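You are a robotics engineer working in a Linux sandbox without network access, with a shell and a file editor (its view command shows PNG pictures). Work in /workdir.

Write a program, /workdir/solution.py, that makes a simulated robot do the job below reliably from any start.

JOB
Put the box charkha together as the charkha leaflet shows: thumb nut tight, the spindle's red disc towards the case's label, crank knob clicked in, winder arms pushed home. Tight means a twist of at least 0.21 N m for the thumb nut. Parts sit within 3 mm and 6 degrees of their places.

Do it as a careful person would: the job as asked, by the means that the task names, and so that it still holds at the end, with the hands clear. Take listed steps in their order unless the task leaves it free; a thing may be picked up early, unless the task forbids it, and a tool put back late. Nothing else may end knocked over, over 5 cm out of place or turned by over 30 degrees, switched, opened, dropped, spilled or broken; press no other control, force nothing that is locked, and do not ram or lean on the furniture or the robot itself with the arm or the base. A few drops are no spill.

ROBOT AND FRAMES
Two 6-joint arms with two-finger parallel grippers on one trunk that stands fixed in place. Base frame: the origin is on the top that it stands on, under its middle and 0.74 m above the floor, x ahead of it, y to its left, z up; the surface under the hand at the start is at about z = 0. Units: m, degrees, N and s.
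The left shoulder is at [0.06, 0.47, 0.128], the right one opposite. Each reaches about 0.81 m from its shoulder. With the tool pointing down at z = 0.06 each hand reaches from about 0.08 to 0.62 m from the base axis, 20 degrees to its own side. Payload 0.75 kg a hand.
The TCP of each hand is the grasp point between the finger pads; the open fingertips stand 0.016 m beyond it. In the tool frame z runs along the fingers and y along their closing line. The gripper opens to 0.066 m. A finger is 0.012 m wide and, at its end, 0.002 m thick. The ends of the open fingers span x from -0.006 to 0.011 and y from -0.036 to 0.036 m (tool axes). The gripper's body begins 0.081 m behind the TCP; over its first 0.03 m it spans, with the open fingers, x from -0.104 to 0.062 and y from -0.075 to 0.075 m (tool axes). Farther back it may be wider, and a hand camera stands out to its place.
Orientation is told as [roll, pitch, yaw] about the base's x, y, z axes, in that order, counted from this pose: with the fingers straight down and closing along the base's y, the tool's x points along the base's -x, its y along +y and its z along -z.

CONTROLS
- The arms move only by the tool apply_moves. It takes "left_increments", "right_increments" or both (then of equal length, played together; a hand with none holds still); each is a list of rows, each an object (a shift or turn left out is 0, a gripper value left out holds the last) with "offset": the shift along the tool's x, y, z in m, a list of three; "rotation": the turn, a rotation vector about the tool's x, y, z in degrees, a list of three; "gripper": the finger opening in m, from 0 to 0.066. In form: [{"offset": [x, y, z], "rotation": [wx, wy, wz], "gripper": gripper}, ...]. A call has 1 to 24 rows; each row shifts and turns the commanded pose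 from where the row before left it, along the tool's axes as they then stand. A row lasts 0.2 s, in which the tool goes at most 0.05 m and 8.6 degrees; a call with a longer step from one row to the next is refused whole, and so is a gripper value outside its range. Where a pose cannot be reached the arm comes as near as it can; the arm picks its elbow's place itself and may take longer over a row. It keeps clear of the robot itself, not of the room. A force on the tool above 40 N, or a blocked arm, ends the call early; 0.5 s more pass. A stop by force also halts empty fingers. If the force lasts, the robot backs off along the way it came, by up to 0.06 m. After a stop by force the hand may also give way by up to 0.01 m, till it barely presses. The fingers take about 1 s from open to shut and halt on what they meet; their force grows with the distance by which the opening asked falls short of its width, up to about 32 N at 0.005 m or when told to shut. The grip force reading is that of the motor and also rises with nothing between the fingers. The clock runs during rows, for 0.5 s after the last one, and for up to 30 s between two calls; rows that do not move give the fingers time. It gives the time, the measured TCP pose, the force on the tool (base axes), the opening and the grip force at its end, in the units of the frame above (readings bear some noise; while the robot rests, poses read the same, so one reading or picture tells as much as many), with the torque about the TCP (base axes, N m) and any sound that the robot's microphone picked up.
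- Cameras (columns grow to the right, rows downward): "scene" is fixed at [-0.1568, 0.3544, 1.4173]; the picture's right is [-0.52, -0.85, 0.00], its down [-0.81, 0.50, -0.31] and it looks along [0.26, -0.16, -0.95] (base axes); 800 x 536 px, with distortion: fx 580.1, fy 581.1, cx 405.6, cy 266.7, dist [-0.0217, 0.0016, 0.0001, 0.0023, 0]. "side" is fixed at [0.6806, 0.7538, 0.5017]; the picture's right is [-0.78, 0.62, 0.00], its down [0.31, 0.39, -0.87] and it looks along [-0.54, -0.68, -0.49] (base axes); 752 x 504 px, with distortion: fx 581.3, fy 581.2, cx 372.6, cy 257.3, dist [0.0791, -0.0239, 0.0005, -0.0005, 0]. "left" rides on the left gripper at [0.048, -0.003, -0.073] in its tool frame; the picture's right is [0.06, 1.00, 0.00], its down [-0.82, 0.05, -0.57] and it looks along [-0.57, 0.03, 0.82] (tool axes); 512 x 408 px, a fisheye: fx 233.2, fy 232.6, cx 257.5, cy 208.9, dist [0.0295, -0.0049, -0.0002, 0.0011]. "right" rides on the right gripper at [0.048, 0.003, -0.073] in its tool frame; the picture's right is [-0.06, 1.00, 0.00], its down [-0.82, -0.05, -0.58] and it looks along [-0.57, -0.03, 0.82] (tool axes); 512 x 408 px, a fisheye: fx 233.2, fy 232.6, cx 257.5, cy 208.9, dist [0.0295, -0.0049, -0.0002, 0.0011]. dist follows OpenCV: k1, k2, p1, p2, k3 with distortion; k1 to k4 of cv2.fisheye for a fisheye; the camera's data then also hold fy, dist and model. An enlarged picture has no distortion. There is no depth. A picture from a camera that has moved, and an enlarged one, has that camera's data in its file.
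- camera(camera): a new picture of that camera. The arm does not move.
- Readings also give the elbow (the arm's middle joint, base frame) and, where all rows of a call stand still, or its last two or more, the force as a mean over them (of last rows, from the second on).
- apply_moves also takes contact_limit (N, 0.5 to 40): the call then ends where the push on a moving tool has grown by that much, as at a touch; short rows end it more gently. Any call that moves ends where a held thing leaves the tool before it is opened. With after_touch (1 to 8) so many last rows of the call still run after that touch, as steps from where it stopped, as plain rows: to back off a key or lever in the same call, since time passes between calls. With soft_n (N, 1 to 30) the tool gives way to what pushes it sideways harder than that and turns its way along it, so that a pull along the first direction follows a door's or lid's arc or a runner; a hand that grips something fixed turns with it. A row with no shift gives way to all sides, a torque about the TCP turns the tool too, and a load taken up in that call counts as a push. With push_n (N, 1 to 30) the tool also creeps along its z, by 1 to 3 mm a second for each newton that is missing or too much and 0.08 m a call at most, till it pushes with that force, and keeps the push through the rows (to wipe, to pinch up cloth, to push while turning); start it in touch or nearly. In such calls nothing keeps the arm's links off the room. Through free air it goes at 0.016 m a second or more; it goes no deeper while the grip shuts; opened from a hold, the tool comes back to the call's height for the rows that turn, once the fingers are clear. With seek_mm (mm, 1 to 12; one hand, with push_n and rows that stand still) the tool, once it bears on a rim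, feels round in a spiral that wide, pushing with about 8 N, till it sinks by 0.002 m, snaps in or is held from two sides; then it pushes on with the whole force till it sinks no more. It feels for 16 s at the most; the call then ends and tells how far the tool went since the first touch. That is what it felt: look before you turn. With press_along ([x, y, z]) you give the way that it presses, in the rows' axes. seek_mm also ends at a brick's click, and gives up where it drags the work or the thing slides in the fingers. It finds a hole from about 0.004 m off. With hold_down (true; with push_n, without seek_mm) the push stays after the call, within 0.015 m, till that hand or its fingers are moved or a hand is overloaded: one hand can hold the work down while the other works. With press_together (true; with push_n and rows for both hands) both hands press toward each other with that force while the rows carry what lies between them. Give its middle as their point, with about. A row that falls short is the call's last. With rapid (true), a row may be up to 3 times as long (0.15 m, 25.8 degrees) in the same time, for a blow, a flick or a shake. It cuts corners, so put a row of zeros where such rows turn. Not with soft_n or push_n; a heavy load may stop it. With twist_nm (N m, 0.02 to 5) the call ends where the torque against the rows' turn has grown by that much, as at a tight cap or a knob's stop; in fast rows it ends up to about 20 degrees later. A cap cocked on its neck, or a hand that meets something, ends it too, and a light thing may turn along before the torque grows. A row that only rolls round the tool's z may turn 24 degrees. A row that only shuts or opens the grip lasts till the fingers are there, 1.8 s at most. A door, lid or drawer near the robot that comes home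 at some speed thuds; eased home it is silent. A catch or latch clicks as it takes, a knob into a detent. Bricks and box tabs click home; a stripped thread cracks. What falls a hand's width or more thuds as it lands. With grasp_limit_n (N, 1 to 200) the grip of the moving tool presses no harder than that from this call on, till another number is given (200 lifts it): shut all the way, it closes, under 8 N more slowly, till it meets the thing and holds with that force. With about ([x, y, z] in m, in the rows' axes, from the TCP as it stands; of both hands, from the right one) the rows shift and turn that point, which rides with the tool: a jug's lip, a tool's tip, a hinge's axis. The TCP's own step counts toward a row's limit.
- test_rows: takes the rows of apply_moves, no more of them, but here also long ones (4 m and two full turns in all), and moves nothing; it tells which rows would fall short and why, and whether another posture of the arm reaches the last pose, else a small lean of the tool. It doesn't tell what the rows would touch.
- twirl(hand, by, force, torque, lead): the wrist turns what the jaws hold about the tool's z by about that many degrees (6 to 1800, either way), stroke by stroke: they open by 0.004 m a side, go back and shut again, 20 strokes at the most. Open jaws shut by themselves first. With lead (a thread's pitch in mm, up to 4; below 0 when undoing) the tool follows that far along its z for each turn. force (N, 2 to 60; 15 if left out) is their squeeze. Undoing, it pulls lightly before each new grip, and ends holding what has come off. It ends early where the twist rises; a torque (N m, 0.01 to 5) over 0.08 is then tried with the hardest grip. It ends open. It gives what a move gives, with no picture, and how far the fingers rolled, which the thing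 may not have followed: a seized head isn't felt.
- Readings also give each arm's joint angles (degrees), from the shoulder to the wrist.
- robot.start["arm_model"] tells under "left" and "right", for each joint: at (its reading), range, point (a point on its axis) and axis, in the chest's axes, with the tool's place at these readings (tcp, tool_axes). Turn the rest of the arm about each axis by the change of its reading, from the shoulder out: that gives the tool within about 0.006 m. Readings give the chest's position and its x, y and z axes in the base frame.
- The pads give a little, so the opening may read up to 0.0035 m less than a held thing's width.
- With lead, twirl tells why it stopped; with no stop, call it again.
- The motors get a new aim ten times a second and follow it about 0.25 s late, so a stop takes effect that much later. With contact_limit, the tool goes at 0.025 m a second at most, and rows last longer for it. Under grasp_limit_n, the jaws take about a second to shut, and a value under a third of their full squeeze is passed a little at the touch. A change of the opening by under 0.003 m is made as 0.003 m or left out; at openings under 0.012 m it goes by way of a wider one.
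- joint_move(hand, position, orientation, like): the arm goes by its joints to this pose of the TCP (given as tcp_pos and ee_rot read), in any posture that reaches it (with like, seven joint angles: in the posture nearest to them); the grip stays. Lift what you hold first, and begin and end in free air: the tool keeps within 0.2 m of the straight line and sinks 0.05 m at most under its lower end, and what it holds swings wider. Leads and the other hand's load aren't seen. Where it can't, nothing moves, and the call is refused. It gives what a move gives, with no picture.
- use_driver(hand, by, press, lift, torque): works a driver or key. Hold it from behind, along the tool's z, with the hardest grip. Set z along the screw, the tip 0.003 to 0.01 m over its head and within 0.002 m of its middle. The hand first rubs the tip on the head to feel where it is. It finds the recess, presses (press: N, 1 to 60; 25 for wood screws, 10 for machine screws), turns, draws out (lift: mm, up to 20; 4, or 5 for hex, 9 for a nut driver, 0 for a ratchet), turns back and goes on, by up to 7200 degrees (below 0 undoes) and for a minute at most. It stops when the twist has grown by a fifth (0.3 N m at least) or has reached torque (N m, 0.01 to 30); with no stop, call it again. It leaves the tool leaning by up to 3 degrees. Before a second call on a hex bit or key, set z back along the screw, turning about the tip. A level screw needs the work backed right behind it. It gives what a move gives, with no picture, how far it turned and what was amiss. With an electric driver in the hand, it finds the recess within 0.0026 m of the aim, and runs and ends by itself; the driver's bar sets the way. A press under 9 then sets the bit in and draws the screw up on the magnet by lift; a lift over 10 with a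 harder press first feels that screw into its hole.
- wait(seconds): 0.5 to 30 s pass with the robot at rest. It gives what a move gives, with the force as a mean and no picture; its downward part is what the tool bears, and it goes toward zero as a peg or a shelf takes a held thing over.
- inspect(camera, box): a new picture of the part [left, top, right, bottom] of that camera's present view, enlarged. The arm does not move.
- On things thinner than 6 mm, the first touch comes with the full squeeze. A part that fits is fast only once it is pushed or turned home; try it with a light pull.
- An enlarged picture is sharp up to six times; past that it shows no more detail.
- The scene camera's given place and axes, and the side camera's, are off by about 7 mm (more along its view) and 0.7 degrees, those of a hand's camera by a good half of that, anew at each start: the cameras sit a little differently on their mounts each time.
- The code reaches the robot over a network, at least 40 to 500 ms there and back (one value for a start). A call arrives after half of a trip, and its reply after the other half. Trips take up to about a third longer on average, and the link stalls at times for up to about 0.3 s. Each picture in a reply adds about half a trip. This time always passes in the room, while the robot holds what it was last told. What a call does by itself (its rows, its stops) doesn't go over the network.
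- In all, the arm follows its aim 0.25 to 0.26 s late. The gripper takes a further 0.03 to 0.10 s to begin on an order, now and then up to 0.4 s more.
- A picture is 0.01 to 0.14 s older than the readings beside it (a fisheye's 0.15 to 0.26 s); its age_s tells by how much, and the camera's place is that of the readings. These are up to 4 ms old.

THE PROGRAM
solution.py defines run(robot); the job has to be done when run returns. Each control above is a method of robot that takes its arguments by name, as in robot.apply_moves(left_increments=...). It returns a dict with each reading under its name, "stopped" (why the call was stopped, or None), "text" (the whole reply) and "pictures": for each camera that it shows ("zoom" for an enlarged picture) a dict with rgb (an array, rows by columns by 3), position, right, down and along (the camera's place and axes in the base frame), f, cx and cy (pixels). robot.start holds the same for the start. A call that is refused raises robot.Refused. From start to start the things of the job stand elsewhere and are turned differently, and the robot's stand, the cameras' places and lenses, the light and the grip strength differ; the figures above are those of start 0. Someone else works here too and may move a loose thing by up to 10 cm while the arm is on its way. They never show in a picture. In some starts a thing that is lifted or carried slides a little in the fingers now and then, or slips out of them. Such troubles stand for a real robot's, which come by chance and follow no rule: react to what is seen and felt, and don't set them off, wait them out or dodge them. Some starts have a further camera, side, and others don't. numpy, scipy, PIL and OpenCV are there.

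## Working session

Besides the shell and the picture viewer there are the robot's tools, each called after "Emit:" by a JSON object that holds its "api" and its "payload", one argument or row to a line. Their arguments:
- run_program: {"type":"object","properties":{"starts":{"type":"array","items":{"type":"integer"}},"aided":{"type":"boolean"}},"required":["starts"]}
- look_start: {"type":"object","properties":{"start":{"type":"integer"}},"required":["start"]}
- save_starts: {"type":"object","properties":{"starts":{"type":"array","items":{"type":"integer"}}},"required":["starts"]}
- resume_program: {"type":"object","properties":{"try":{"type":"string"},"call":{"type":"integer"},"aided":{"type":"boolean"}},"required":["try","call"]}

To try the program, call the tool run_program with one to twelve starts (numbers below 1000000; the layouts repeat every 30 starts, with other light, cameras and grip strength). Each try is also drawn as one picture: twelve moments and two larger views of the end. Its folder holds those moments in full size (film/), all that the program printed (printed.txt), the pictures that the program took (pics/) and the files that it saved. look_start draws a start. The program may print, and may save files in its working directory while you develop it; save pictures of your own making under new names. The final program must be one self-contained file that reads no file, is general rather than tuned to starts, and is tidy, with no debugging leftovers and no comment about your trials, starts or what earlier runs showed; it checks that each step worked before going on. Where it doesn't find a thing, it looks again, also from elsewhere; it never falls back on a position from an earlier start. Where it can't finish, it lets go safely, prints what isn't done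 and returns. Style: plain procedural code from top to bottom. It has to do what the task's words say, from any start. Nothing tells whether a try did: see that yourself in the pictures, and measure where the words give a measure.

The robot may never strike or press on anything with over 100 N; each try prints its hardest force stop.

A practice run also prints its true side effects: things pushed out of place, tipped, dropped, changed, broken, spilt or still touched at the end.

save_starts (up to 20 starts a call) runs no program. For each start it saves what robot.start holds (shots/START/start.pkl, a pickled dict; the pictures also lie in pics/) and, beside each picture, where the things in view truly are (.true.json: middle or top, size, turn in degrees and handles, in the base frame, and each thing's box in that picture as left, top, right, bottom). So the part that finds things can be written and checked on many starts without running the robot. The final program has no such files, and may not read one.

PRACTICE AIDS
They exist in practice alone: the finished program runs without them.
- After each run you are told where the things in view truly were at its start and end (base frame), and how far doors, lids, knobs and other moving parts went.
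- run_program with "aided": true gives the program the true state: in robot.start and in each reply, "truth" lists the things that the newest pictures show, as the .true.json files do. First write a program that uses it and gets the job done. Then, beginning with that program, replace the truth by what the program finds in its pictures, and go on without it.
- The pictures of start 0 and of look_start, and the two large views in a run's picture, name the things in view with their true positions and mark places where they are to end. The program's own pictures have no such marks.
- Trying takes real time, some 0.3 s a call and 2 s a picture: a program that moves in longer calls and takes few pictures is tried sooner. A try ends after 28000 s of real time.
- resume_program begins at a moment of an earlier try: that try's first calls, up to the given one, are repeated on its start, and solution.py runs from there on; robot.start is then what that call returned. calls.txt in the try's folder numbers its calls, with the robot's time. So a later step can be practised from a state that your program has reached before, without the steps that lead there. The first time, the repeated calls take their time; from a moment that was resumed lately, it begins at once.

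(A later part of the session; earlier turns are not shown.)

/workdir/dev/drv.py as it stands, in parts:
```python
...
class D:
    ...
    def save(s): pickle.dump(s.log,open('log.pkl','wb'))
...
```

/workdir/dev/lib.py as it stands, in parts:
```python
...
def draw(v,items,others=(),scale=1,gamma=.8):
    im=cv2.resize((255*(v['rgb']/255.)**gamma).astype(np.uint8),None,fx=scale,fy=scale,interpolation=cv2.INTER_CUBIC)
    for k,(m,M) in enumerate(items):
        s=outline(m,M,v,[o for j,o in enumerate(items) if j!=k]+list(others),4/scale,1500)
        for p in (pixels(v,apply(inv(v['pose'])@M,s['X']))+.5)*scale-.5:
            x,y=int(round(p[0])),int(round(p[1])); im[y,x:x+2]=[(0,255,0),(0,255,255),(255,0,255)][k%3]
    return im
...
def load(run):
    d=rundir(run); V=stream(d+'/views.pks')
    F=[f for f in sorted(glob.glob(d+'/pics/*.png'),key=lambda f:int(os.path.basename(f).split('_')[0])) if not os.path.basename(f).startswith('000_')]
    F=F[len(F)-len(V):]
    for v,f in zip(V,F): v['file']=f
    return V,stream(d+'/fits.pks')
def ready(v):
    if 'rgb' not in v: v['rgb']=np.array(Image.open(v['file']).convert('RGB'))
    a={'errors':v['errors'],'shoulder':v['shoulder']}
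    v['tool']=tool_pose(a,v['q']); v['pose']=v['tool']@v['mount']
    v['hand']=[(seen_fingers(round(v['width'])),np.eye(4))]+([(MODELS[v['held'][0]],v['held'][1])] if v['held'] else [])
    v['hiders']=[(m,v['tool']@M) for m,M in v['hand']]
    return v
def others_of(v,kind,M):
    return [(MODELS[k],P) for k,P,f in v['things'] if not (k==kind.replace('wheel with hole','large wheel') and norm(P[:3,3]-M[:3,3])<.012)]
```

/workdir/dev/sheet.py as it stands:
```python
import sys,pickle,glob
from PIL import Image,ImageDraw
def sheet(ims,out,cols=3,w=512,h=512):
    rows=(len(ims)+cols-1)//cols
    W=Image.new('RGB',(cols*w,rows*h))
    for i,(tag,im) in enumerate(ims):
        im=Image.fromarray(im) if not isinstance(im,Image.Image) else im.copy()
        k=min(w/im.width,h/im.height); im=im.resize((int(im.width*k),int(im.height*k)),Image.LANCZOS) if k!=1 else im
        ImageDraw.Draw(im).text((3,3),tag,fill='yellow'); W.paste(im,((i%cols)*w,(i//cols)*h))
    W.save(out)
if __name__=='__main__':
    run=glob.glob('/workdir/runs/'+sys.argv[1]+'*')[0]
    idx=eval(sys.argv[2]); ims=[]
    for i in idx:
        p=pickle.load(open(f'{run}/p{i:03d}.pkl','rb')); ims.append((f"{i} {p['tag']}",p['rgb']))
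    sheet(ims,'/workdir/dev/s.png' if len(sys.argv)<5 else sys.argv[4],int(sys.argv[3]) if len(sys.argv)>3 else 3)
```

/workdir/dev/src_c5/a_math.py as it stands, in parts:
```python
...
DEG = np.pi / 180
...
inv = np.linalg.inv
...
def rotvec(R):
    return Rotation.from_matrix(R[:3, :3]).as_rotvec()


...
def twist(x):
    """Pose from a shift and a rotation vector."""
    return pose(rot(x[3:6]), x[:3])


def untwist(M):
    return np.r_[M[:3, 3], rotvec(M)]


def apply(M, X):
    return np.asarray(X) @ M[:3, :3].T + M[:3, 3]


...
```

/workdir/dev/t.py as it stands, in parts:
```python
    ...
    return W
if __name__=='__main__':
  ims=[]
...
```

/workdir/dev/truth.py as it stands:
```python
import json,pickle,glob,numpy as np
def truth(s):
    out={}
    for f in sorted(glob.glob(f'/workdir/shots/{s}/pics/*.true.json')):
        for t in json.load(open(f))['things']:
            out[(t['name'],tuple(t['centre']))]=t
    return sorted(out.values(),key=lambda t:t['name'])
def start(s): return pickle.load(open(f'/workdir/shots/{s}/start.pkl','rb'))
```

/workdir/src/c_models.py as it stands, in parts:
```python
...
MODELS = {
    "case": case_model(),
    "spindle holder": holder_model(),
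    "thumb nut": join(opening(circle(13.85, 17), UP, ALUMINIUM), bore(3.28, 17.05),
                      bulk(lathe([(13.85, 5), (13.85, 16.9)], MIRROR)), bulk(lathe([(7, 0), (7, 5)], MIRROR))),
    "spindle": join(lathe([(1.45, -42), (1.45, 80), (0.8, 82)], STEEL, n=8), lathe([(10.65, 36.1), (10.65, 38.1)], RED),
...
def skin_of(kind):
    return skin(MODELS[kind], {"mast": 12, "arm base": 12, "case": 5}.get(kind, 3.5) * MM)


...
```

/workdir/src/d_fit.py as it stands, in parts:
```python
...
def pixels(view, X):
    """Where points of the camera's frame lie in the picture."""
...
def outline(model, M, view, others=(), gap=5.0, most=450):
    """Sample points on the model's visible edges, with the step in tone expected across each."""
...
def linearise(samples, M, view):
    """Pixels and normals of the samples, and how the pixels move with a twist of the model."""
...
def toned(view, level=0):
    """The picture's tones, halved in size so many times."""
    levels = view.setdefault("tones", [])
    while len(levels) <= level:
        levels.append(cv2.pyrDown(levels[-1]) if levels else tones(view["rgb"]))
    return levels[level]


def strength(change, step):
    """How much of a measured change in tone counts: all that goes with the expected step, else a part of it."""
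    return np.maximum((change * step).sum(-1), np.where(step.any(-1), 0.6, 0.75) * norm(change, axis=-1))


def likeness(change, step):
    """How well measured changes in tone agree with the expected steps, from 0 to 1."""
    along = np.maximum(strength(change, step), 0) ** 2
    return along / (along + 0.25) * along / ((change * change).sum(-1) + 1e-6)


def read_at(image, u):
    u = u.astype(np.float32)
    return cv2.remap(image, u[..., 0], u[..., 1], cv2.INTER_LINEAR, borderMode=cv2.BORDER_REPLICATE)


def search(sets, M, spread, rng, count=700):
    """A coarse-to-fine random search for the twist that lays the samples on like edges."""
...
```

View /workdir/dev/s.png

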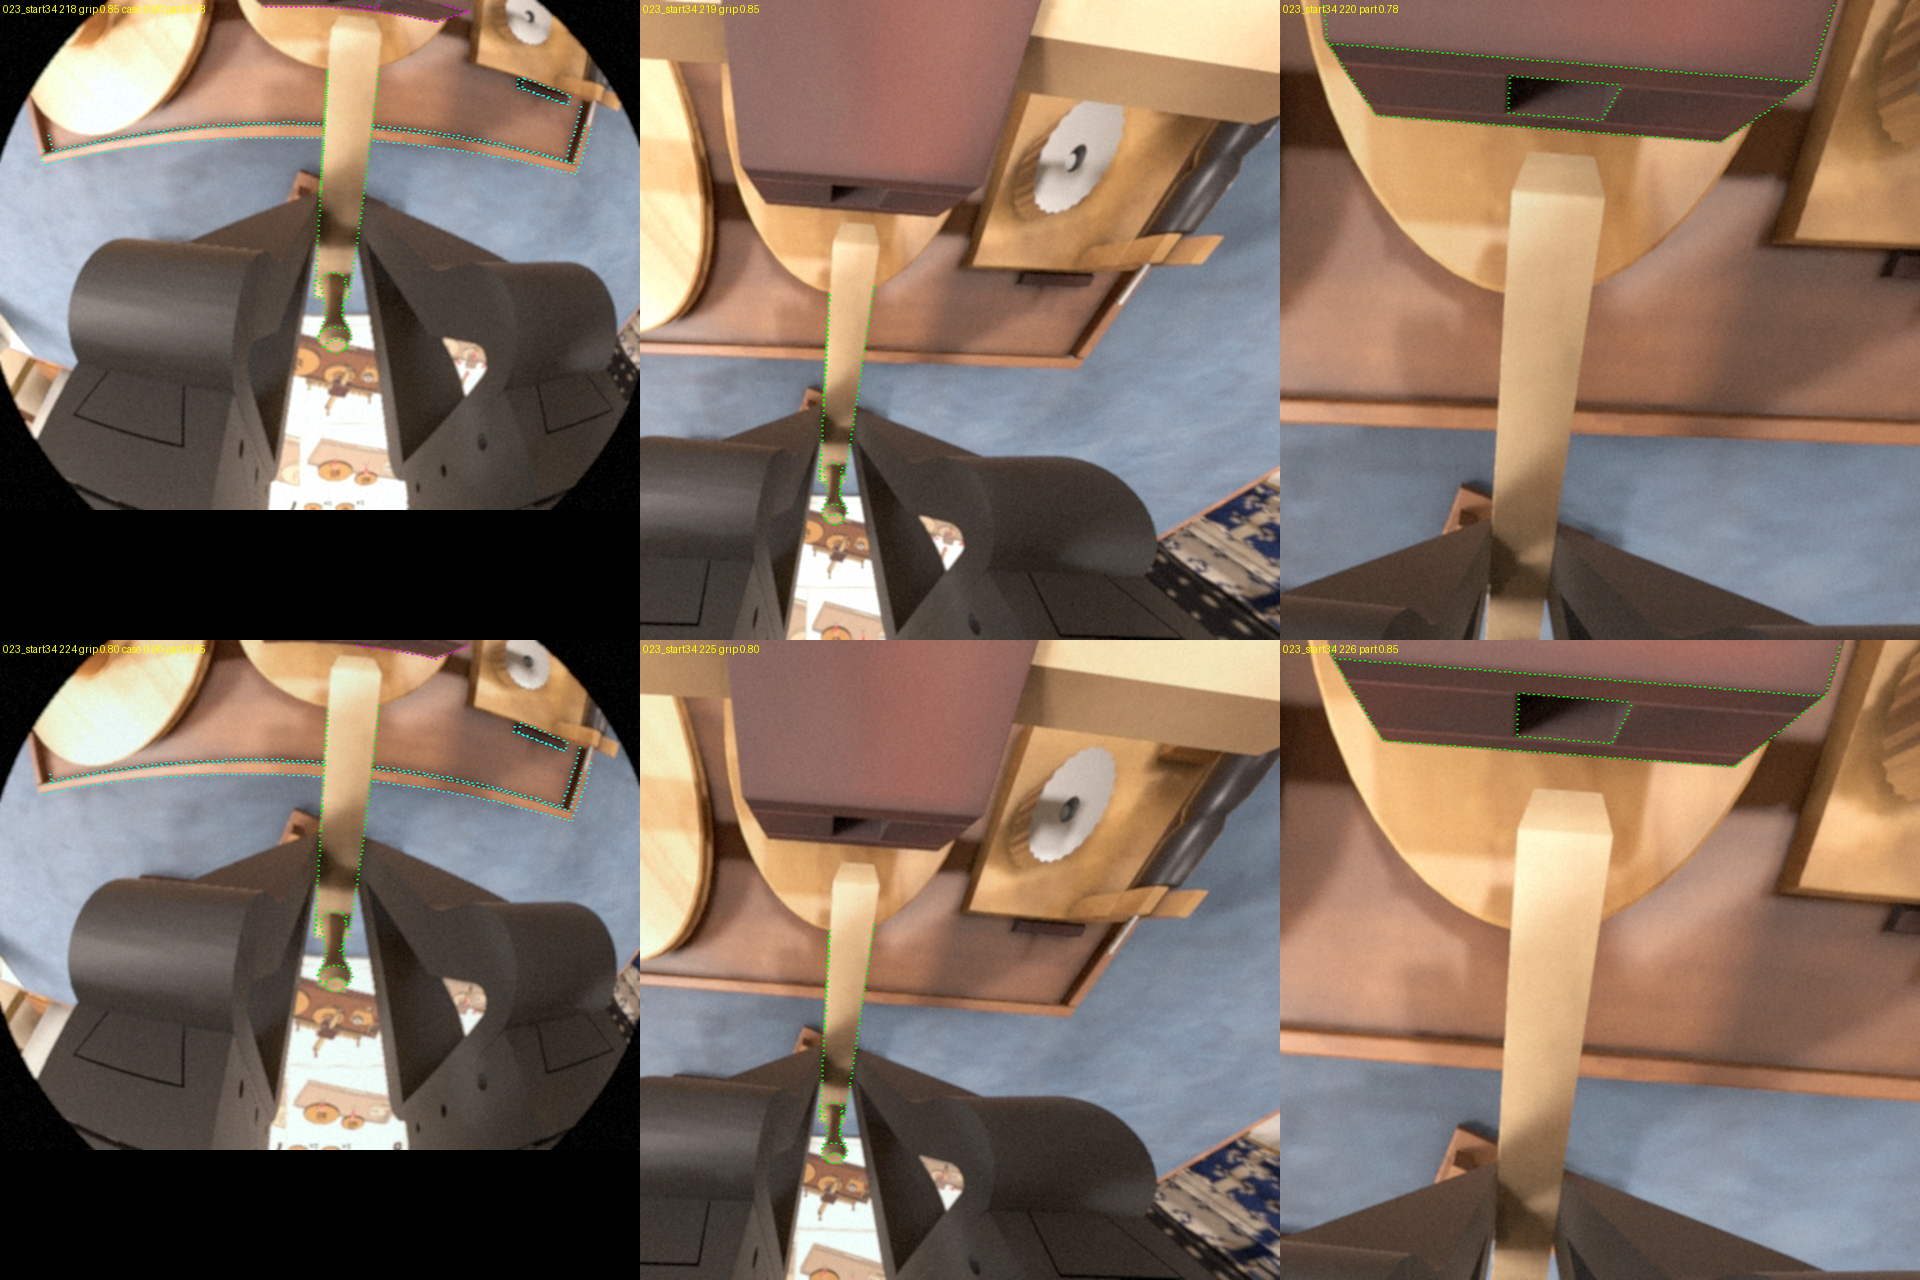

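```bash
cd /workdir; for s in 33 34 35; do echo == $s; awk '/plan winder arm/{f=1} f' runs/023_start$s/log.txt | grep -E "plan winder|grip winder|slip on|left |SEATED|look winder" | head -44 | cut -c1-130 | sed 's/np.float64//g'; done
```

```text
== 33
[p159 1886s c569] plan winder arm 2.31 left [0.42 0.35 0.  ] width 8 depth 0.30 least 3.00 tilt 22.50
[p160 1899s c572]   look winder arm [(0.95), (0.66)] [ 0.44 -1.74 -1.71] [-0.52 -0.22  0.62]
[p161 1911s c578]   grip winder arm 0.75 [0.19 0.22 0.16] [ 0.07 -0.22  0.51] w 6.20
[p162 1930s c582]   grip winder arm 0.73 [-0.02 -0.14  0.25] [ 0.22  1.26 -0.15] w 6.20
[p163 1946s c588]   look winder arm [(0.9), (0.68)] [-0.38  0.37  0.41] [ 0.34 -0.29  0.02]
[p163 1949s c588] plan winder arm 0.18 left goal width 12.20 depth 0.15 least 3.00 tilt 0.45
[p164 1961s c591]   look winder arm [(0.89), (0.47)] [ 0.29 -0.48  2.08] [-0.1  -0.36 -0.18]
[p165 1978s c598]   grip winder arm 0.89 [-0.82  0.68  2.03] [-0.75  0.07  0.03] w 10.90
[p167 1990s c602]   grip winder arm 0.85 [-0.02 -0.04  0.1 ] [ 0.16  0.   -0.14] w 10.90
[p170 2007s c609]   grip winder arm 0.80 [ 0.   -0.    0.01] [ 0.01 -0.04 -0.08] w 10.90
[p171 2016s c611]   slip on 3.44 [ 0.47 13.85  0.05] [-1.5  7.   2.3]
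[p173 2030s c617]   grip winder arm 0.85 [ 0.   -0.    0.01] [ 0.08 -0.14 -0.06] w 10.90
[p176 2055s c626]   grip winder arm 0.80 [ 0.01  0.02 -0.03] [-0.01  0.   -0.09] w 10.90
[p177 2067s c628]   slip on 5.51 [-0.63 11.82 -0.31] [-0.5  3.4 -0.1]
[p179 2085s c632]   grip winder arm 0.77 [-0.   -0.03 -0.05] [ 0.06 -0.2   0.01] w 10.90
[p180 2088s c633]   left 0.60
[p183 2106s c639] SEATED winder arm 0.88 [-0.18  0.   -0.98] [-0.13  3.09 -0.08]
[p183 2115s c652] plan winder arm 2.63 left [0.41 0.36 0.  ] width 8 depth 0.45 least 3.00 tilt 22.50
[p184 2127s c655]   look winder arm [(0.79), (0.4)] [ 0.81 -0.56 -0.09] [ 0.11 -0.02  0.07]
[p185 2142s c661]   grip winder arm 0.77 [-1.58 -0.14  3.21] [-0.29  0.29 -0.79] w 5.70
[p186 2158s c664]   grip winder arm 0.93 [ 0.01  0.03 -0.47] [-0.37 -0.3  -0.11] w 5.70
[p187 2177s c670]   look winder arm [(0.85), (0.7)] [-0.13  0.65  1.43] [-0.06 -0.11 -0.81]
[p187 2180s c670] plan winder arm 0.18 left goal width 12.20 depth 0.15 least 3.00 tilt 0.12
[p188 2195s c674]   look winder arm [(0.74), (0.5)] [ 0.36  0.56 -1.02] [ 0.07 -0.03  0.02]
[p189 2214s c681]   grip winder arm 0.93 [-0.36 -0.4   0.16] [ 0.02  2.16 -0.13] w 10.90
[p191 2228s c685]   grip winder arm 0.85 [-0.26  0.02  0.31] [ 0.04 -1.22  0.04] w 10.90
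[p194 2250s c693]   grip winder arm 0.86 [-0.12 -0.02 -0.04] [-0.02 -0.12  0.03] w 10.90
[p195 2259s c695]   slip on 7.28 [10.04  0.38  0.11] [ 2.8 -4.9 -0.1]
[p197 2272s c699]   grip winder arm 0.86 [-0.16 -0.02  0.16] [ 0.11 -0.22 -0.  ] w 10.90
[p198 2275s c700]   left 0.21
[p201 2288s c706] SEATED winder arm 0.82 [-2.52  0.   -0.39] [ 0.44  0.17 -0.47]
[p205 2300s c712] SEATED winder arm 0.88 [-2.21  0.   -0.11] [ 0.37  0.1  -0.62]
[p205 2303s c712] plan winder arm 0.41 left goal width 12.20 depth 0.15 least 3.00 tilt 0.00
[p206 2315s c715]   look winder arm [(0.71), (0.51)] [0.95 1.15 0.38] [ 0.12 -0.15  0.26]
[p207 2327s c721]   grip winder arm 0.87 [0.03 0.3  0.46] [-0.31 -0.21  0.57] w 10.90
[p209 2353s c726]   grip winder arm 0.61 [-0.05 -0.04 -0.01] [ 0.03  0.18 -0.26] w 10.90
[p212 2372s c734]   grip winder arm 0.60 [ 0.04  0.02 -0.08] [ 0.02  0.   -0.14] w 10.90
[p213 2382s c736]   slip on 5.86 [  0.83 -11.44   0.03] [ 1.2 -6.2  0.6]
[p215 2399s c740]   grip winder arm 0.61 [-0.04 -0.01  0.12] [ 0.02  0.06 -0.07] w 10.90
[p216 2402s c741]   left -2.65
[p219 2418s c747] SEATED winder arm 0.54 [ 1.52  0.   -0.2 ] [-0.01  0.55 -0.48]
[p219 2446s c806] plan winder arm 2.36 left [0.41 0.3  0.  ] width 8 depth 0.30 least 3.00 tilt 7.50
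[p220 2464s c810]   look winder arm [(0.95), (0.65)] [ 1.19  0.03 -1.02] [-0.16  0.02 -0.27]
[p221 2481s c817]   grip winder arm 0.87 [-0.15  0.06  0.1 ] [-0.05 -0.49 -0.03] w 6.20
== 34
[p180 2316s c732] plan winder arm 1.54 left [0.47 0.34 0.04] width 12.20 depth 0.00 least 3.00 tilt 32.44
[p181 2329s c735]   look winder arm [(0.6), (0.52)] [ 1.01  2.48 -0.57] [ 0.07 -0.1   0.28]
[p181 2348s c744] plan winder arm 2.83 left [0.48 0.41 0.  ] width 8 depth 0.45 least 3.00 tilt 22.50
[p182 2377s c750]   look winder arm [(0.87), (0.52)] [ 0.29 -0.11  0.74] [ 0.1   0.33 -0.17]
[p183 2397s c758]   grip winder arm 0.82 [-0.11 -0.24  0.65] [ 0.16 -0.12  0.12] w 5.90
[p184 2433s c763]   grip winder arm 0.78 [-0.36  0.08  0.37] [-0.2  -3.8  -1.17] w 5.70
[p185 2452s c769]   look winder arm [(0.91), (0.55)] [-0.62 -0.14 -1.17] [-0.37  0.04  0.11]
[p185 2455s c769] plan winder arm 0.19 left goal width 12.20 depth 0.15 least 3.00 tilt 0.38
[p186 2469s c772]   look winder arm [(0.57), (0.47)] [ 0.47 -0.05 -0.65] [-0.13  0.02  0.02]
[p187 2488s c779]   grip winder arm 0.67 [-0.06  0.73 -0.4 ] [ 0.54 -0.03  0.36] w 10.90
[p189 2507s c783]   grip winder arm 0.68 [-0.16 -0.08  0.62] [-0.22  1.79 -0.23] w 10.90
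[p192 2537s c792]   grip winder arm 0.68 [-0.14  0.01  0.25] [-0.12 -0.05  0.09] w 10.90
[p193 2546s c794]   slip on 7.09 [-0.06 10.22  0.44] [-0.4  3.  -0.4]
[p195 2562s c798]   grip winder arm 0.65 [ 0.05 -0.12 -0.59] [ 0.17 -0.45  0.08] w 10.90
[p196 2565s c799]   left 0.07
[p199 2583s c805] SEATED winder arm 0.80 [ 0.02 -0.    0.87] [-0.24  3.36 -0.02]
[p199 2586s c805] plan winder arm 0.17 left goal width 12.20 depth 0.15 least 3.00 tilt 0.00
[p200 2605s c809]   look winder arm [(0.66), (0.41)] [ 1.44  1.57 -1.57] [-0.16 -0.01 -0.69]
[p201 2616s c815]   grip winder arm 0.90 [-1.64  0.76 -0.81] [-0.01  2.67  0.24] w 10.90
[p203 2644s c820]   grip winder arm 0.77 [-0.26  0.1   1.  ] [-0.08 -2.05 -0.3 ] w 10.90
[p206 2675s c829]   grip winder arm 0.82 [-0.05  0.03  0.01] [-0.    0.34 -0.12] w 10.90
[p207 2688s c831]   slip on 7.39 [ 0.51 -9.93 -0.32] [ 1.9 -5.  -1.1]
[p209 2707s c835]   grip winder arm 0.78 [-0.14 -0.03  0.01] [-0.02  0.41 -0.2 ] w 10.90
[p210 2711s c836]   left 0.64
[p213 2730s c842] SEATED winder arm 0.68 [0.76 0.   0.11] [0.09 0.1  0.2 ]
[p213 2737s c844] plan winder arm 0.21 left goal width 12.20 depth 0.15 least 3.00 tilt 0.00
[p214 2746s c847]   look winder arm [(0.67), (0.36)] [-0.17  1.07 -1.39] [ 0.06 -0.09  0.49]
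[p215 2763s c853]   grip winder arm 0.91 [0.05 0.35 0.33] [ 0.03  2.92 -0.18] w 10.90
[p217 2778s c857]   grip winder arm 0.80 [ 0.88 -0.09 -0.45] [-0.06 -0.64 -0.02] w 10.90
[p220 2806s c865]   grip winder arm 0.85 [-0.11 -0.01  0.13] [-0.02  0.05 -0.03] w 10.90
[p221 2816s c867]   slip on 1.25 [16.12  1.58  1.48] [ 6.2 -4.2 -0.4]
[p223 2835s c873]   grip winder arm 0.81 [ 0.39  0.01 -0.09] [-0.23 -0.44  0.04] w 10.90
[p226 2869s c882]   grip winder arm 0.80 [0.24 0.02 0.09] [-0.01  0.34 -0.09] w 10.90
[p227 2882s c884]   slip on 1.54 [15.77  1.41  1.48] [ 4.8 -4.6  0. ]
[p229 2901s c890]   grip winder arm 0.81 [-0.25  0.02 -0.13] [-0.02 -0.26  0.01] w 10.90
[p232 2924s c897]   grip winder arm 0.79 [0.36 0.01 0.17] [ 0.01  0.48 -0.06] w 10.90
[p233 2936s c899]   slip on 2.16 [15.04  2.41  0.82] [ 4.6 -3.6 -0.4]
[p235 2953s c905]   grip winder arm 0.76 [-0.74 -0.02 -0.16] [-0.12 -0.18  0.05] w 10.90
[p238 2985s c914]   grip winder arm 0.78 [-0.16  0.03 -0.09] [ 0.05  0.07 -0.07] w 10.90
[p239 2995s c916]   slip on 0.49 [16.32  5.87  2.04] [ 4.1 -3.2 -0.6]
[p241 3012s c922]   grip winder arm 0.80 [-0.16  0.02  0.29] [ 0.03  0.31 -0.01] w 10.90
[p244 3046s c931]   grip winder arm 0.78 [-0.05 -0.03 -0.17] [0.01 0.16 0.  ] w 10.90
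[p245 3058s c933]   slip on 0.70 [15.98  4.87  2.17] [ 3.6 -3.   0.2]
[p247 3076s c939]   grip winder arm 0.80 [-1.14  0.08  1.29] [ 0.17  1.16 -0.08] w 10.90
== 35
[p221 2545s c765] plan winder arm 0.24 left goal width 12.20 depth 0.15 least 3.00 tilt 0.01
[p222 2559s c769]   look winder arm [(0.88), (0.55)] [-0.29  0.32 -0.28] [ 0.   -0.05  0.34]
[p223 2574s c775]   grip winder arm 0.97 [-0.14 -0.44  0.19] [-0.01 -0.11 -0.13] w 10.80
[p225 2596s c780]   grip winder arm 0.91 [-0.14 -0.03  0.32] [ 0.11  0.55 -0.04] w 10.80
[p228 2609s c787]   grip winder arm 0.87 [-0.1  -0.01  0.07] [ 0.    0.38 -0.02] w 10.80
[p229 2617s c789]   slip on 6.79 [  0.36 -10.51  -0.06] [ 2.3 -3.9  0.6]
[p231 2630s c793]   grip winder arm 0.88 [-0.07  0.    0.02] [0.02 0.26 0.  ] w 10.80
[p232 2633s c794]   left 0.02
[p235 2650s c800] SEATED winder arm 0.77 [-1.89  0.   -0.1 ] [0.03 0.12 0.06]
[p235 2704s c872] plan winder arm 2.82 left [0.44 0.41 0.  ] width 8 depth 0.30 least 3.00 tilt 30.00
[p236 2720s c875]   look winder arm [(0.95), (0.54)] [-0.33  1.48  0.01] [ 0.02  0.08 -0.06]
[p237 2734s c881]   grip winder arm 0.93 [ 0.1   1.19 -0.18] [-0.38 -1.33  0.5 ] w 6.70
[p238 2759s c885]   grip winder arm 0.80 [ 0.01 -0.16  0.59] [-0.08  1.37 -0.3 ] w 6.70
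[p239 2782s c892]   look winder arm [(0.96), (0.53)] [-0.17  0.26 -0.27] [ 0.02 -0.07 -0.23]
[p239 2785s c892] plan winder arm 0.18 left goal width 12.20 depth 0.15 least 3.00 tilt 0.07
[p240 2799s c895]   look winder arm [(0.68), (0.51)] [ 0.67  0.42 -0.43] [-0.   -0.02  0.3 ]
[p241 2817s c902]   grip winder arm 0.94 [-0.32  0.57  0.29] [-0.17  1.47 -0.19] w 10.80
[p243 2836s c906]   grip winder arm 0.84 [-0.23 -0.02  0.45] [ 0.12 -0.13 -0.02] w 10.80
[p246 2863s c914]   grip winder arm 0.86 [-0.1   0.   -0.02] [-0.03 -0.13 -0.05] w 10.80
[p247 2876s c916]   slip on 7.22 [10.08 -1.27 -0.22] [ 2.2 -3.9 -0.2]
[p249 2893s c920]   grip winder arm 0.88 [-0.08 -0.01  0.19] [ 0.03 -0.22 -0.01] w 10.80
[p250 2896s c921]   left 0.01
[p253 2912s c927] SEATED winder arm 0.83 [-2.49  0.   -0.32] [ 0.4   0.09 -0.03]
[p257 2927s c933] SEATED winder arm 0.88 [-2.34  0.   -0.39] [0.41 0.29 0.2 ]
[p257 2933s c933] plan winder arm 0.18 left goal width 12.20 depth 0.15 least 3.00 tilt 0.21
[p258 2943s c936]   look winder arm [(0.8), (0.5)] [ 0.63  0.64 -0.36] [0.12 0.02 0.15]
[p259 2962s c942]   grip winder arm 0.88 [-1.76 -0.81  2.3 ] [0.04 2.96 0.16] w 10.80
[p261 2974s c946]   grip winder arm 0.84 [-0.38 -0.03  0.34] [ 0.19  0.69 -0.04] w 10.80
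[p264 2995s c953]   grip winder arm 0.87 [-0.09  0.    0.05] [-0.04 -0.04 -0.01] w 10.80
[p265 3005s c955]   slip on 6.85 [10.46 -0.43  0.83] [ 2.7 -3.2  0.2]
[p267 3022s c959]   grip winder arm 0.87 [-0.08 -0.    0.08] [ 0.02  0.16 -0.03] w 10.80
[p268 3025s c960]   left 0.56
[p271 3042s c966] SEATED winder arm 0.80 [-2.43 -0.   -0.26] [0.39 0.1  0.13]
[p275 3056s c972] SEATED winder arm 0.88 [-2.22  0.   -0.23] [0.31 0.18 0.48]
[p275 3061s c972] plan winder arm 0.19 left goal width 12.20 depth 0.15 least 3.00 tilt 0.00
[p276 3077s c975]   look winder arm [(0.81), (0.46)] [-0.87 -0.29  1.59] [ 0.1   0.01 -0.12]
[p277 3092s c981]   grip winder arm 0.87 [-0.59  0.94  2.3 ] [-0.24  0.15  0.07] w 10.80
[p279 3114s c985]   grip winder arm 0.78 [-0.14  0.03  0.23] [-0.18 -0.13 -0.04] w 10.80
[p282 3132s c993]   grip winder arm 0.73 [0.   0.01 0.03] [-0.05  0.01 -0.02] w 10.80
[p283 3142s c995]   slip on 6.10 [ 0.06 11.21 -0.58] [-0.7  1.3  0.4]
[p285 3160s c999]   grip winder arm 0.72 [ 0.03 -0.02 -0.07] [-0.02 -0.24  0.16] w 10.80
[p286 3162s c1000]   left -0.47
[p289 3179s c1006] SEATED winder arm 0.57 [ 0.51  0.   -0.34] [0.01 0.04 0.  ]
[p289 3182s c1006] plan winder arm 0.20 left goal width 12.20 depth 0.15 least 3.00 tilt 0.00
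```

```bash
cd /workdir/dev; sed -n 60,90p lib.py; cat > t_arm.py <<'E'
from lib import *
ims=[]
for run,n in (('023_start34',214),('023_start35',258),('023_start35',222)):
    V,F=load(run); v=ready(V[n]); f=[f for f in F if n in f['views']][0]
    print(f['tag'],f['score'],v['rgb'].shape,v['f'])
    for M in (f['start'],f['M']):
        im=draw(v,[(MODELS['winder arm'],M)],[],2)
        u=pixels(v,apply(inv(v['pose'])@M,skin_of('winder arm')))*2
        x=int(u[:,0].mean()); ims.append((run,im[:,max(0,x-150):x+150]))
h=ims[0][1].shape[0]
Image.fromarray(np.hstack([cv2.resize(i,(int(300*1300/h),1300)) for _,i in ims])).save('s.png')
E
python3 t_arm.py
```

```text
    d=rundir(run); V=stream(d+'/views.pks')
    F=[f for f in sorted(glob.glob(d+'/pics/*.png'),key=lambda f:int(os.path.basename(f).split('_')[0])) if not os.path.basename(f).startswith('000_')]
    F=F[len(F)-len(V):]
    for v,f in zip(V,F): v['file']=f
    return V,stream(d+'/fits.pks')
def ready(v):
    if 'rgb' not in v: v['rgb']=np.array(Image.open(v['file']).convert('RGB'))
    a={'errors':v['errors'],'shoulder':v['shoulder']}
    v['tool']=tool_pose(a,v['q']); v['pose']=v['tool']@v['mount']
    v['hand']=[(seen_fingers(round(v['width'])),np.eye(4))]+([(MODELS[v['held'][0]],v['held'][1])] if v['held'] else [])
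    v['hiders']=[(m,v['tool']@M) for m,M in v['hand']]
    return v
def others_of(v,kind,M):
    return [(MODELS[k],P) for k,P,f in v['things'] if not (k==kind.replace('wheel with hole','large wheel') and norm(P[:3,3]-M[:3,3])<.012)]
grip 0.9075774970707549 (512, 512, 3) 234.7
grip 0.8846532463596692 (512, 512, 3) 243.5
grip 0.9728238820689927 (512, 512, 3) 243.5
```

View /workdir/dev/s.png

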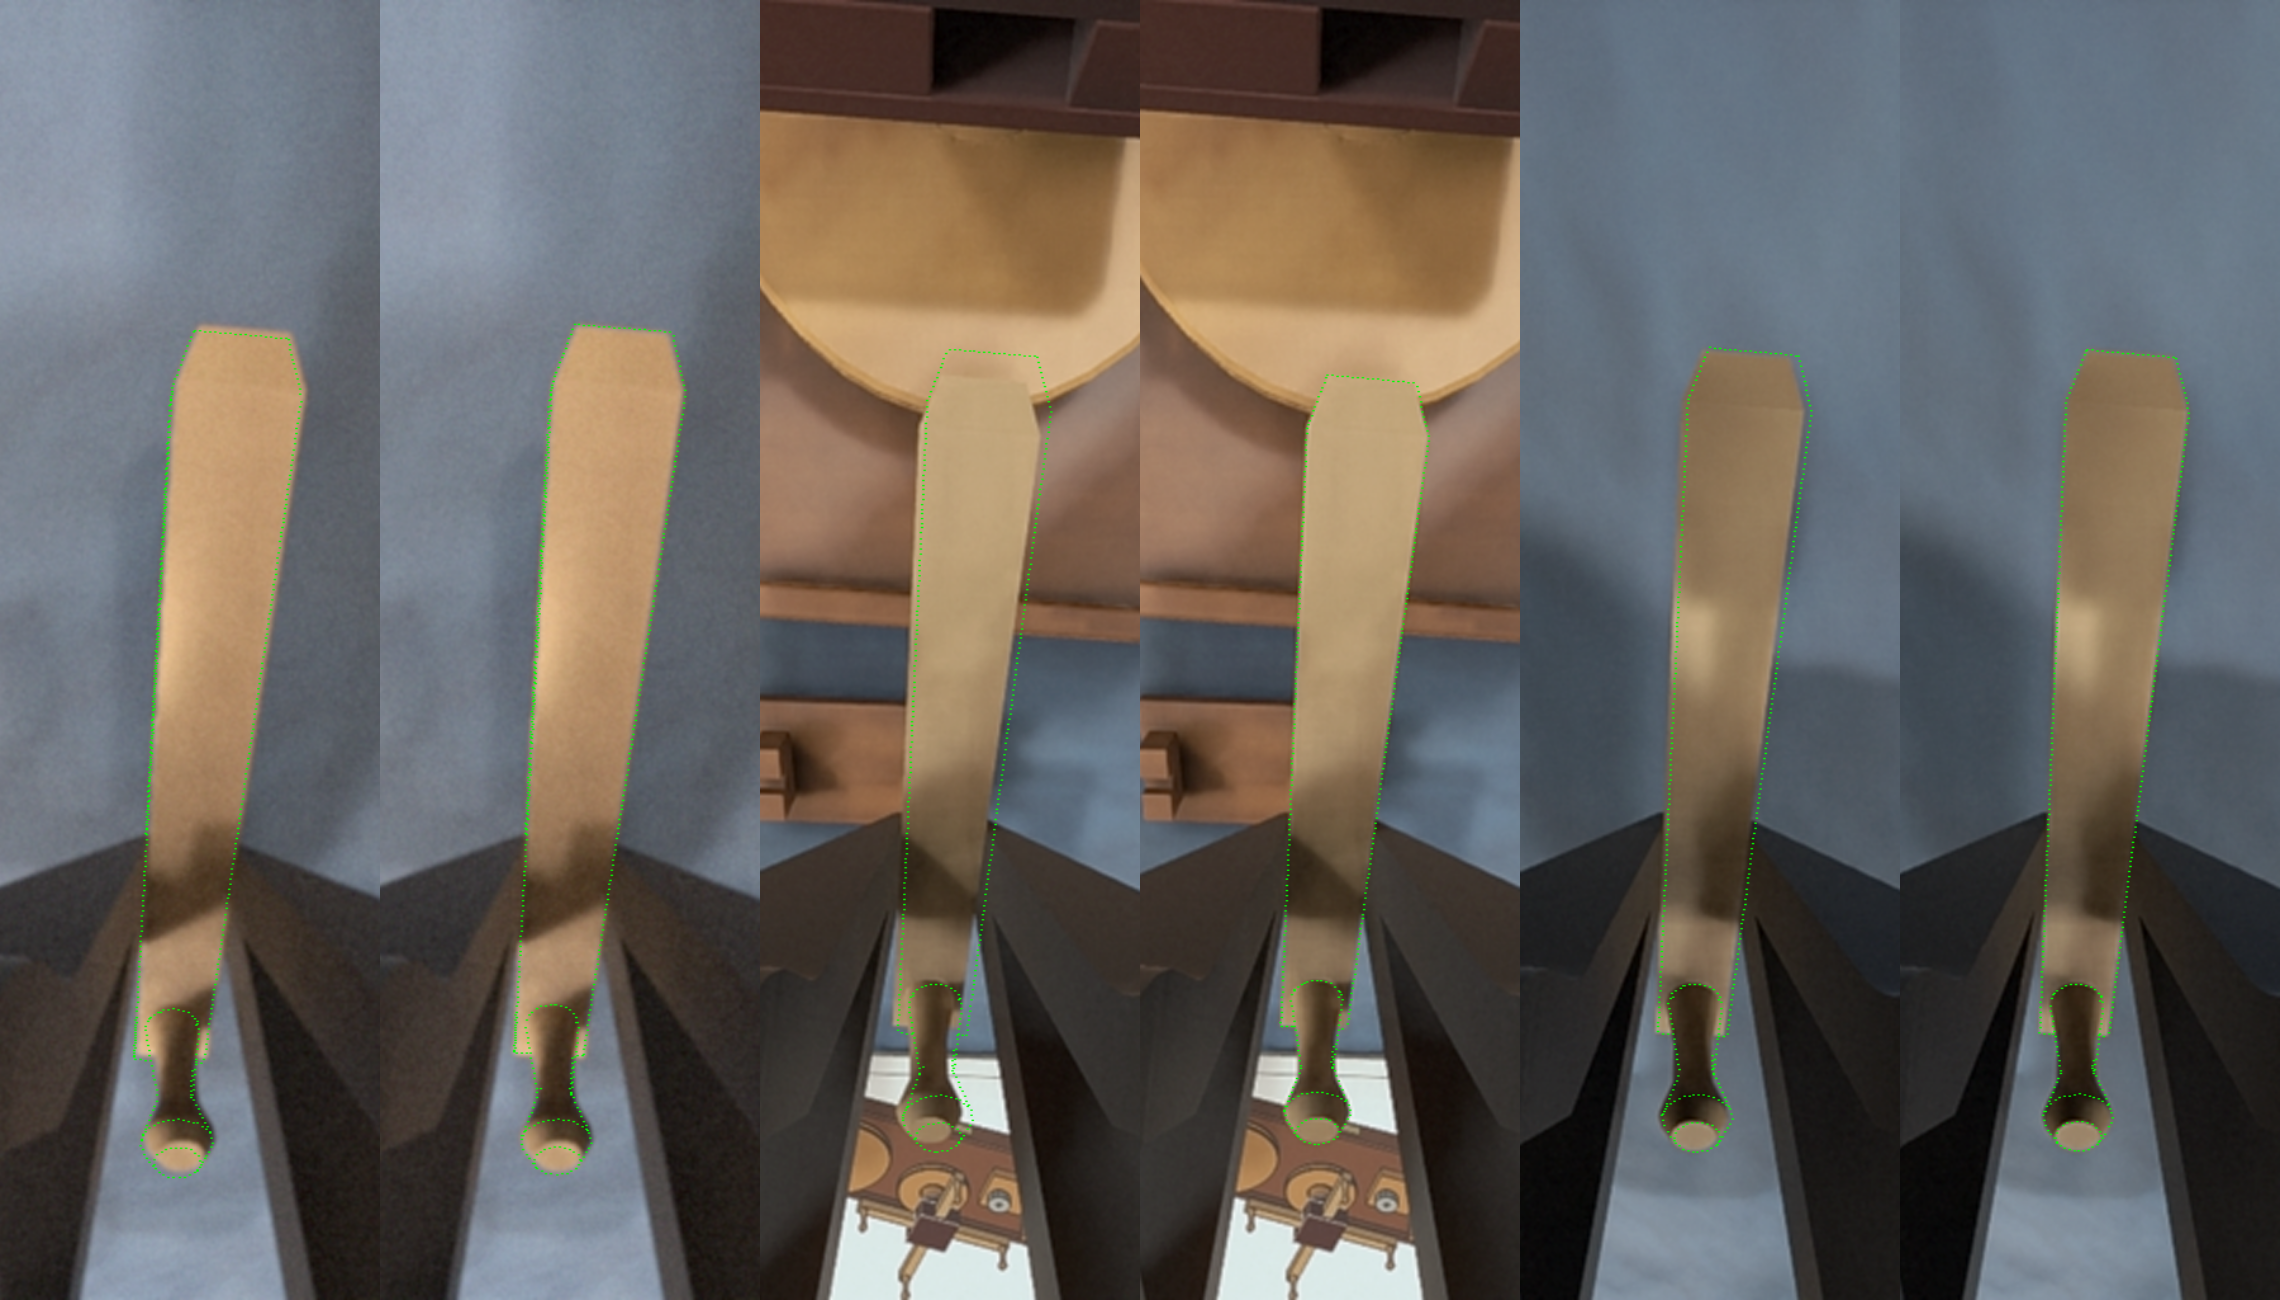

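```bash
cd /workdir/dev; cp -r ../src src_c6; cat > t_bias.py <<'E'
from lib import *
def edge_offsets2(view, samples, u, n, reach):
    s = np.arange(-reach - 3, reach + 3.01, 0.5)
    line = u[:, None] + s[:, None] * n[:, None]
    side = 1.5 * np.c_[n[:, 1], -n[:, 0]][:, None]
    profile = sum(read_at(toned(view), line + k * side) for k in (-1, 0, 1)) / 3
    k = np.arange(-5, 6) * 0.5
    kernel = k * np.exp(-k * k / 1.3)
    change = cv2.filter2D(profile, -1, (3 * kernel / (kernel @ k))[None].astype(np.float32))[:, 5:-5]
    s = s[6:-6]
    along = strength(change, samples["step"][:, None])
    peak = (along[:, 1:-1] > along[:, :-2]) & (along[:, 1:-1] >= along[:, 2:])
    like = likeness(change[:, 1:-1], samples["step"][:, None]) * peak
    j, i = (like * np.exp(-(s / reach) ** 2)).argmax(1), np.arange(len(u))
    a, b, c = along[i, j], along[i, j + 1], along[i, j + 2]
    return s[j] + np.clip(0.25 * (a - c) / np.minimum(a - 2 * b + c, -1e-6), -0.5, 0.5), like[i, j], change[i, j+1]
def fit2(model, start, views, sigma, others=(), mode=0):
    spread = np.diag(sigma) if np.ndim(sigma) == 1 else sigma
    nb=[0,1,3,1][mode]
    prior = np.eye(6+nb)*4; prior[:6,:6]=inv(spread @ spread.T)
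    M, H, score = start, prior, 0.0
    for stage, reaches in enumerate([(), (4, 3), (2.5, 2, 2)]):
        sets = [(v, outline(v.get("subject", model), M, v, others)) for v in views]
        if stage == 0:
            M = M @ twist(search(sets, M, spread, np.random.default_rng(0)))
        for reach in reaches:
            rows = []
            for view, samples in sets:
                u, n, J = linearise(samples, M, view)
                d, like, ch = edge_offsets2(view, samples, u, n, reach)
                ex=[ch[:,:0],np.tanh(ch[:,:1]/3),np.tanh(ch/3),np.sign(ch[:,:1])][mode]
                rows.append(np.c_[(n[:, None] @ J)[:, 0], ex, d, like, samples["weight"]])
            rows = np.vstack(rows)
            J, d, like, weight = rows[:, :6+nb], *rows[:, 6+nb:].T
            x, away = np.zeros(6+nb), np.r_[untwist(inv(start) @ M),np.zeros(nb)]
            for _ in range(4):
                w = like * weight / (1 + ((d - J @ x) / (0.35 * reach)) ** 2) ** 2
                H = prior + J.T @ (J * w[:, None])
                x = np.linalg.solve(H, J.T @ (w * d) - prior @ away)
            M = M @ twist(x[:6])
            score = np.average(np.minimum(1, like / 0.4) * (np.abs(d - J @ x) < 1.2), weights=weight)
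    return M, score, x[6:], np.sqrt(np.diag(inv(H)))
if __name__=='__main__':
  R=[]
  for run in sorted(glob.glob('/workdir/runs/02[0-3]_*')):
    run=os.path.basename(run)
    try: V,F=load(run)
    except Exception: continue
    for p,f in zip(F,F[1:]):
        if f['tag']=='grip' and p['tag']=='look' and f['kind']=='winder arm' and len(f['views'])==1 and V[f['views'][0]]['width']>9:
            v=ready(V[f['views'][0]]); row=[]
            for mode in range(4):
                M,sc,b,sd=fit2(MODELS[f['kind']],f['start'],[v],f['spread'],others_of(v,f['kind'],f['start']),mode)
                row+=[rotvec(inv(f['start'])@M)[1]/DEG]
                if mode==1: b1=b;sd1=sd
            print(run,v['n'],np.array(row),b1,'%.2f'%sc,'sd %.2f'%(sd1[4]/DEG)); R.append(row)
  print(np.mean(R,0),np.std(R,0))
E
python3 t_bias.py
```

```text
021_start28 96 [-0.46 -1.02 -1.06 -1.04] [0.34] 0.74 sd 0.13
023_start33 164 [-0.08 -0.09 -0.11 -0.1 ] [-0.36] 0.89 sd 0.09
023_start33 188 [2.16 1.04 0.99 0.93] [-0.52] 0.94 sd 0.80
023_start33 206 [0.21 0.17 0.17 0.17] [-0.47] 0.86 sd 0.07
023_start33 224 [0.24 0.32 0.31 0.3 ] [-0.23] 0.91 sd 0.14
023_start33 232 [0.38 0.48 0.51 0.53] [-0.44] 0.89 sd 0.13
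023_start33 240 [0.7  0.75 0.77 0.78] [-0.41] 0.90 sd 0.12
023_start33 248 [0.35 0.43 0.46 0.47] [-0.51] 0.91 sd 0.12
023_start33 256 [0.52 0.59 0.63 0.61] [-0.41] 0.91 sd 0.13
023_start33 264 [0.51 0.59 0.61 0.61] [-0.41] 0.90 sd 0.12
023_start33 272 [0.28 0.34 0.36 0.35] [-0.4] 0.92 sd 0.13
023_start33 280 [0.28 0.35 0.34 0.36] [-0.41] 0.90 sd 0.13
023_start33 288 [-0.95 -0.18 -0.4  -0.15] [-0.32] 0.87 sd 0.16
023_start33 296 [-0.17 -0.09 -0.08 -0.09] [-0.34] 0.87 sd 0.14
023_start33 304 [0.45 0.5  0.54 0.49] [-0.38] 0.90 sd 0.14
023_start34 186 [0.02 0.04 0.03 0.02] [-0.53] 0.75 sd 0.08
023_start34 200 [2.67 1.65 1.27 1.49] [-0.91] 0.94 sd 0.68
023_start34 214 [2.92 2.04 1.44 1.67] [-0.85] 0.94 sd 0.70
023_start34 260 [2.88 1.82 1.44 1.52] [-0.82] 0.96 sd 0.66
023_start34 315 [3.   1.44 1.26 1.22] [-0.9] 0.96 sd 0.69
023_start34 367 [2.78 1.7  1.37 1.35] [-0.84] 0.95 sd 0.65
023_start34 416 [2.49 1.48 1.18 1.37] [-0.91] 0.95 sd 0.60
023_start34 465 [2.3  1.7  1.28 1.41] [-0.77] 0.95 sd 0.67
023_start34 514 [2.62 1.65 1.48 1.4 ] [-0.83] 0.96 sd 0.60
023_start34 560 [2.27 1.38 0.87 0.71] [-0.77] 0.93 sd 0.70
023_start34 606 [2.53 1.66 1.11 1.18] [-0.81] 0.95 sd 0.68
023_start34 643 [1.97 1.43 0.86 1.04] [-0.62] 0.91 sd 0.68
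023_start35 222 [-0.11 -0.18 -0.12 -0.19] [-0.34] 0.97 sd 0.58
023_start35 240 [1.47 0.9  0.82 0.9 ] [-0.35] 0.94 sd 0.69
023_start35 258 [1.58 1.28 1.24 1.4 ] [-0.08] 0.81 sd 1.01
023_start35 276 [-0.15 -0.14 -0.14 -0.14] [-0.18] 0.86 sd 0.08
023_start35 290 [-0.25 -0.26 -0.26 -0.27] [-0.24] 0.90 sd 0.08
023_start35 298 [-0.34 -0.35 -0.34 -0.36] [-0.35] 0.85 sd 0.08
023_start35 306 [-0.54 -0.54 -0.53 -0.57] [-0.4] 0.88 sd 0.08
023_start35 314 [-0.27 -0.3  -0.29 -0.32] [-0.45] 0.89 sd 0.08
023_start35 322 [-0.29 -0.32 -0.31 -0.34] [-0.39] 0.86 sd 0.08
023_start35 330 [ 0.21 -0.23 -0.18 -0.29] [-0.55] 0.82 sd 0.09
023_start35 338 [-0.45 -0.47 -0.45 -0.47] [-0.38] 0.87 sd 0.09
023_start35 346 [-0.26 -0.28 -0.28 -0.29] [-0.43] 0.83 sd 0.08
023_start35 354 [-0.34 -0.35 -0.32 -0.35] [-0.39] 0.84 sd 0.08
023_start35 362 [-0.35 -0.35 -0.35 -0.37] [-0.42] 0.83 sd 0.09
[0.8  0.5  0.39 0.41] [1.23 0.82 0.68 0.72]
```

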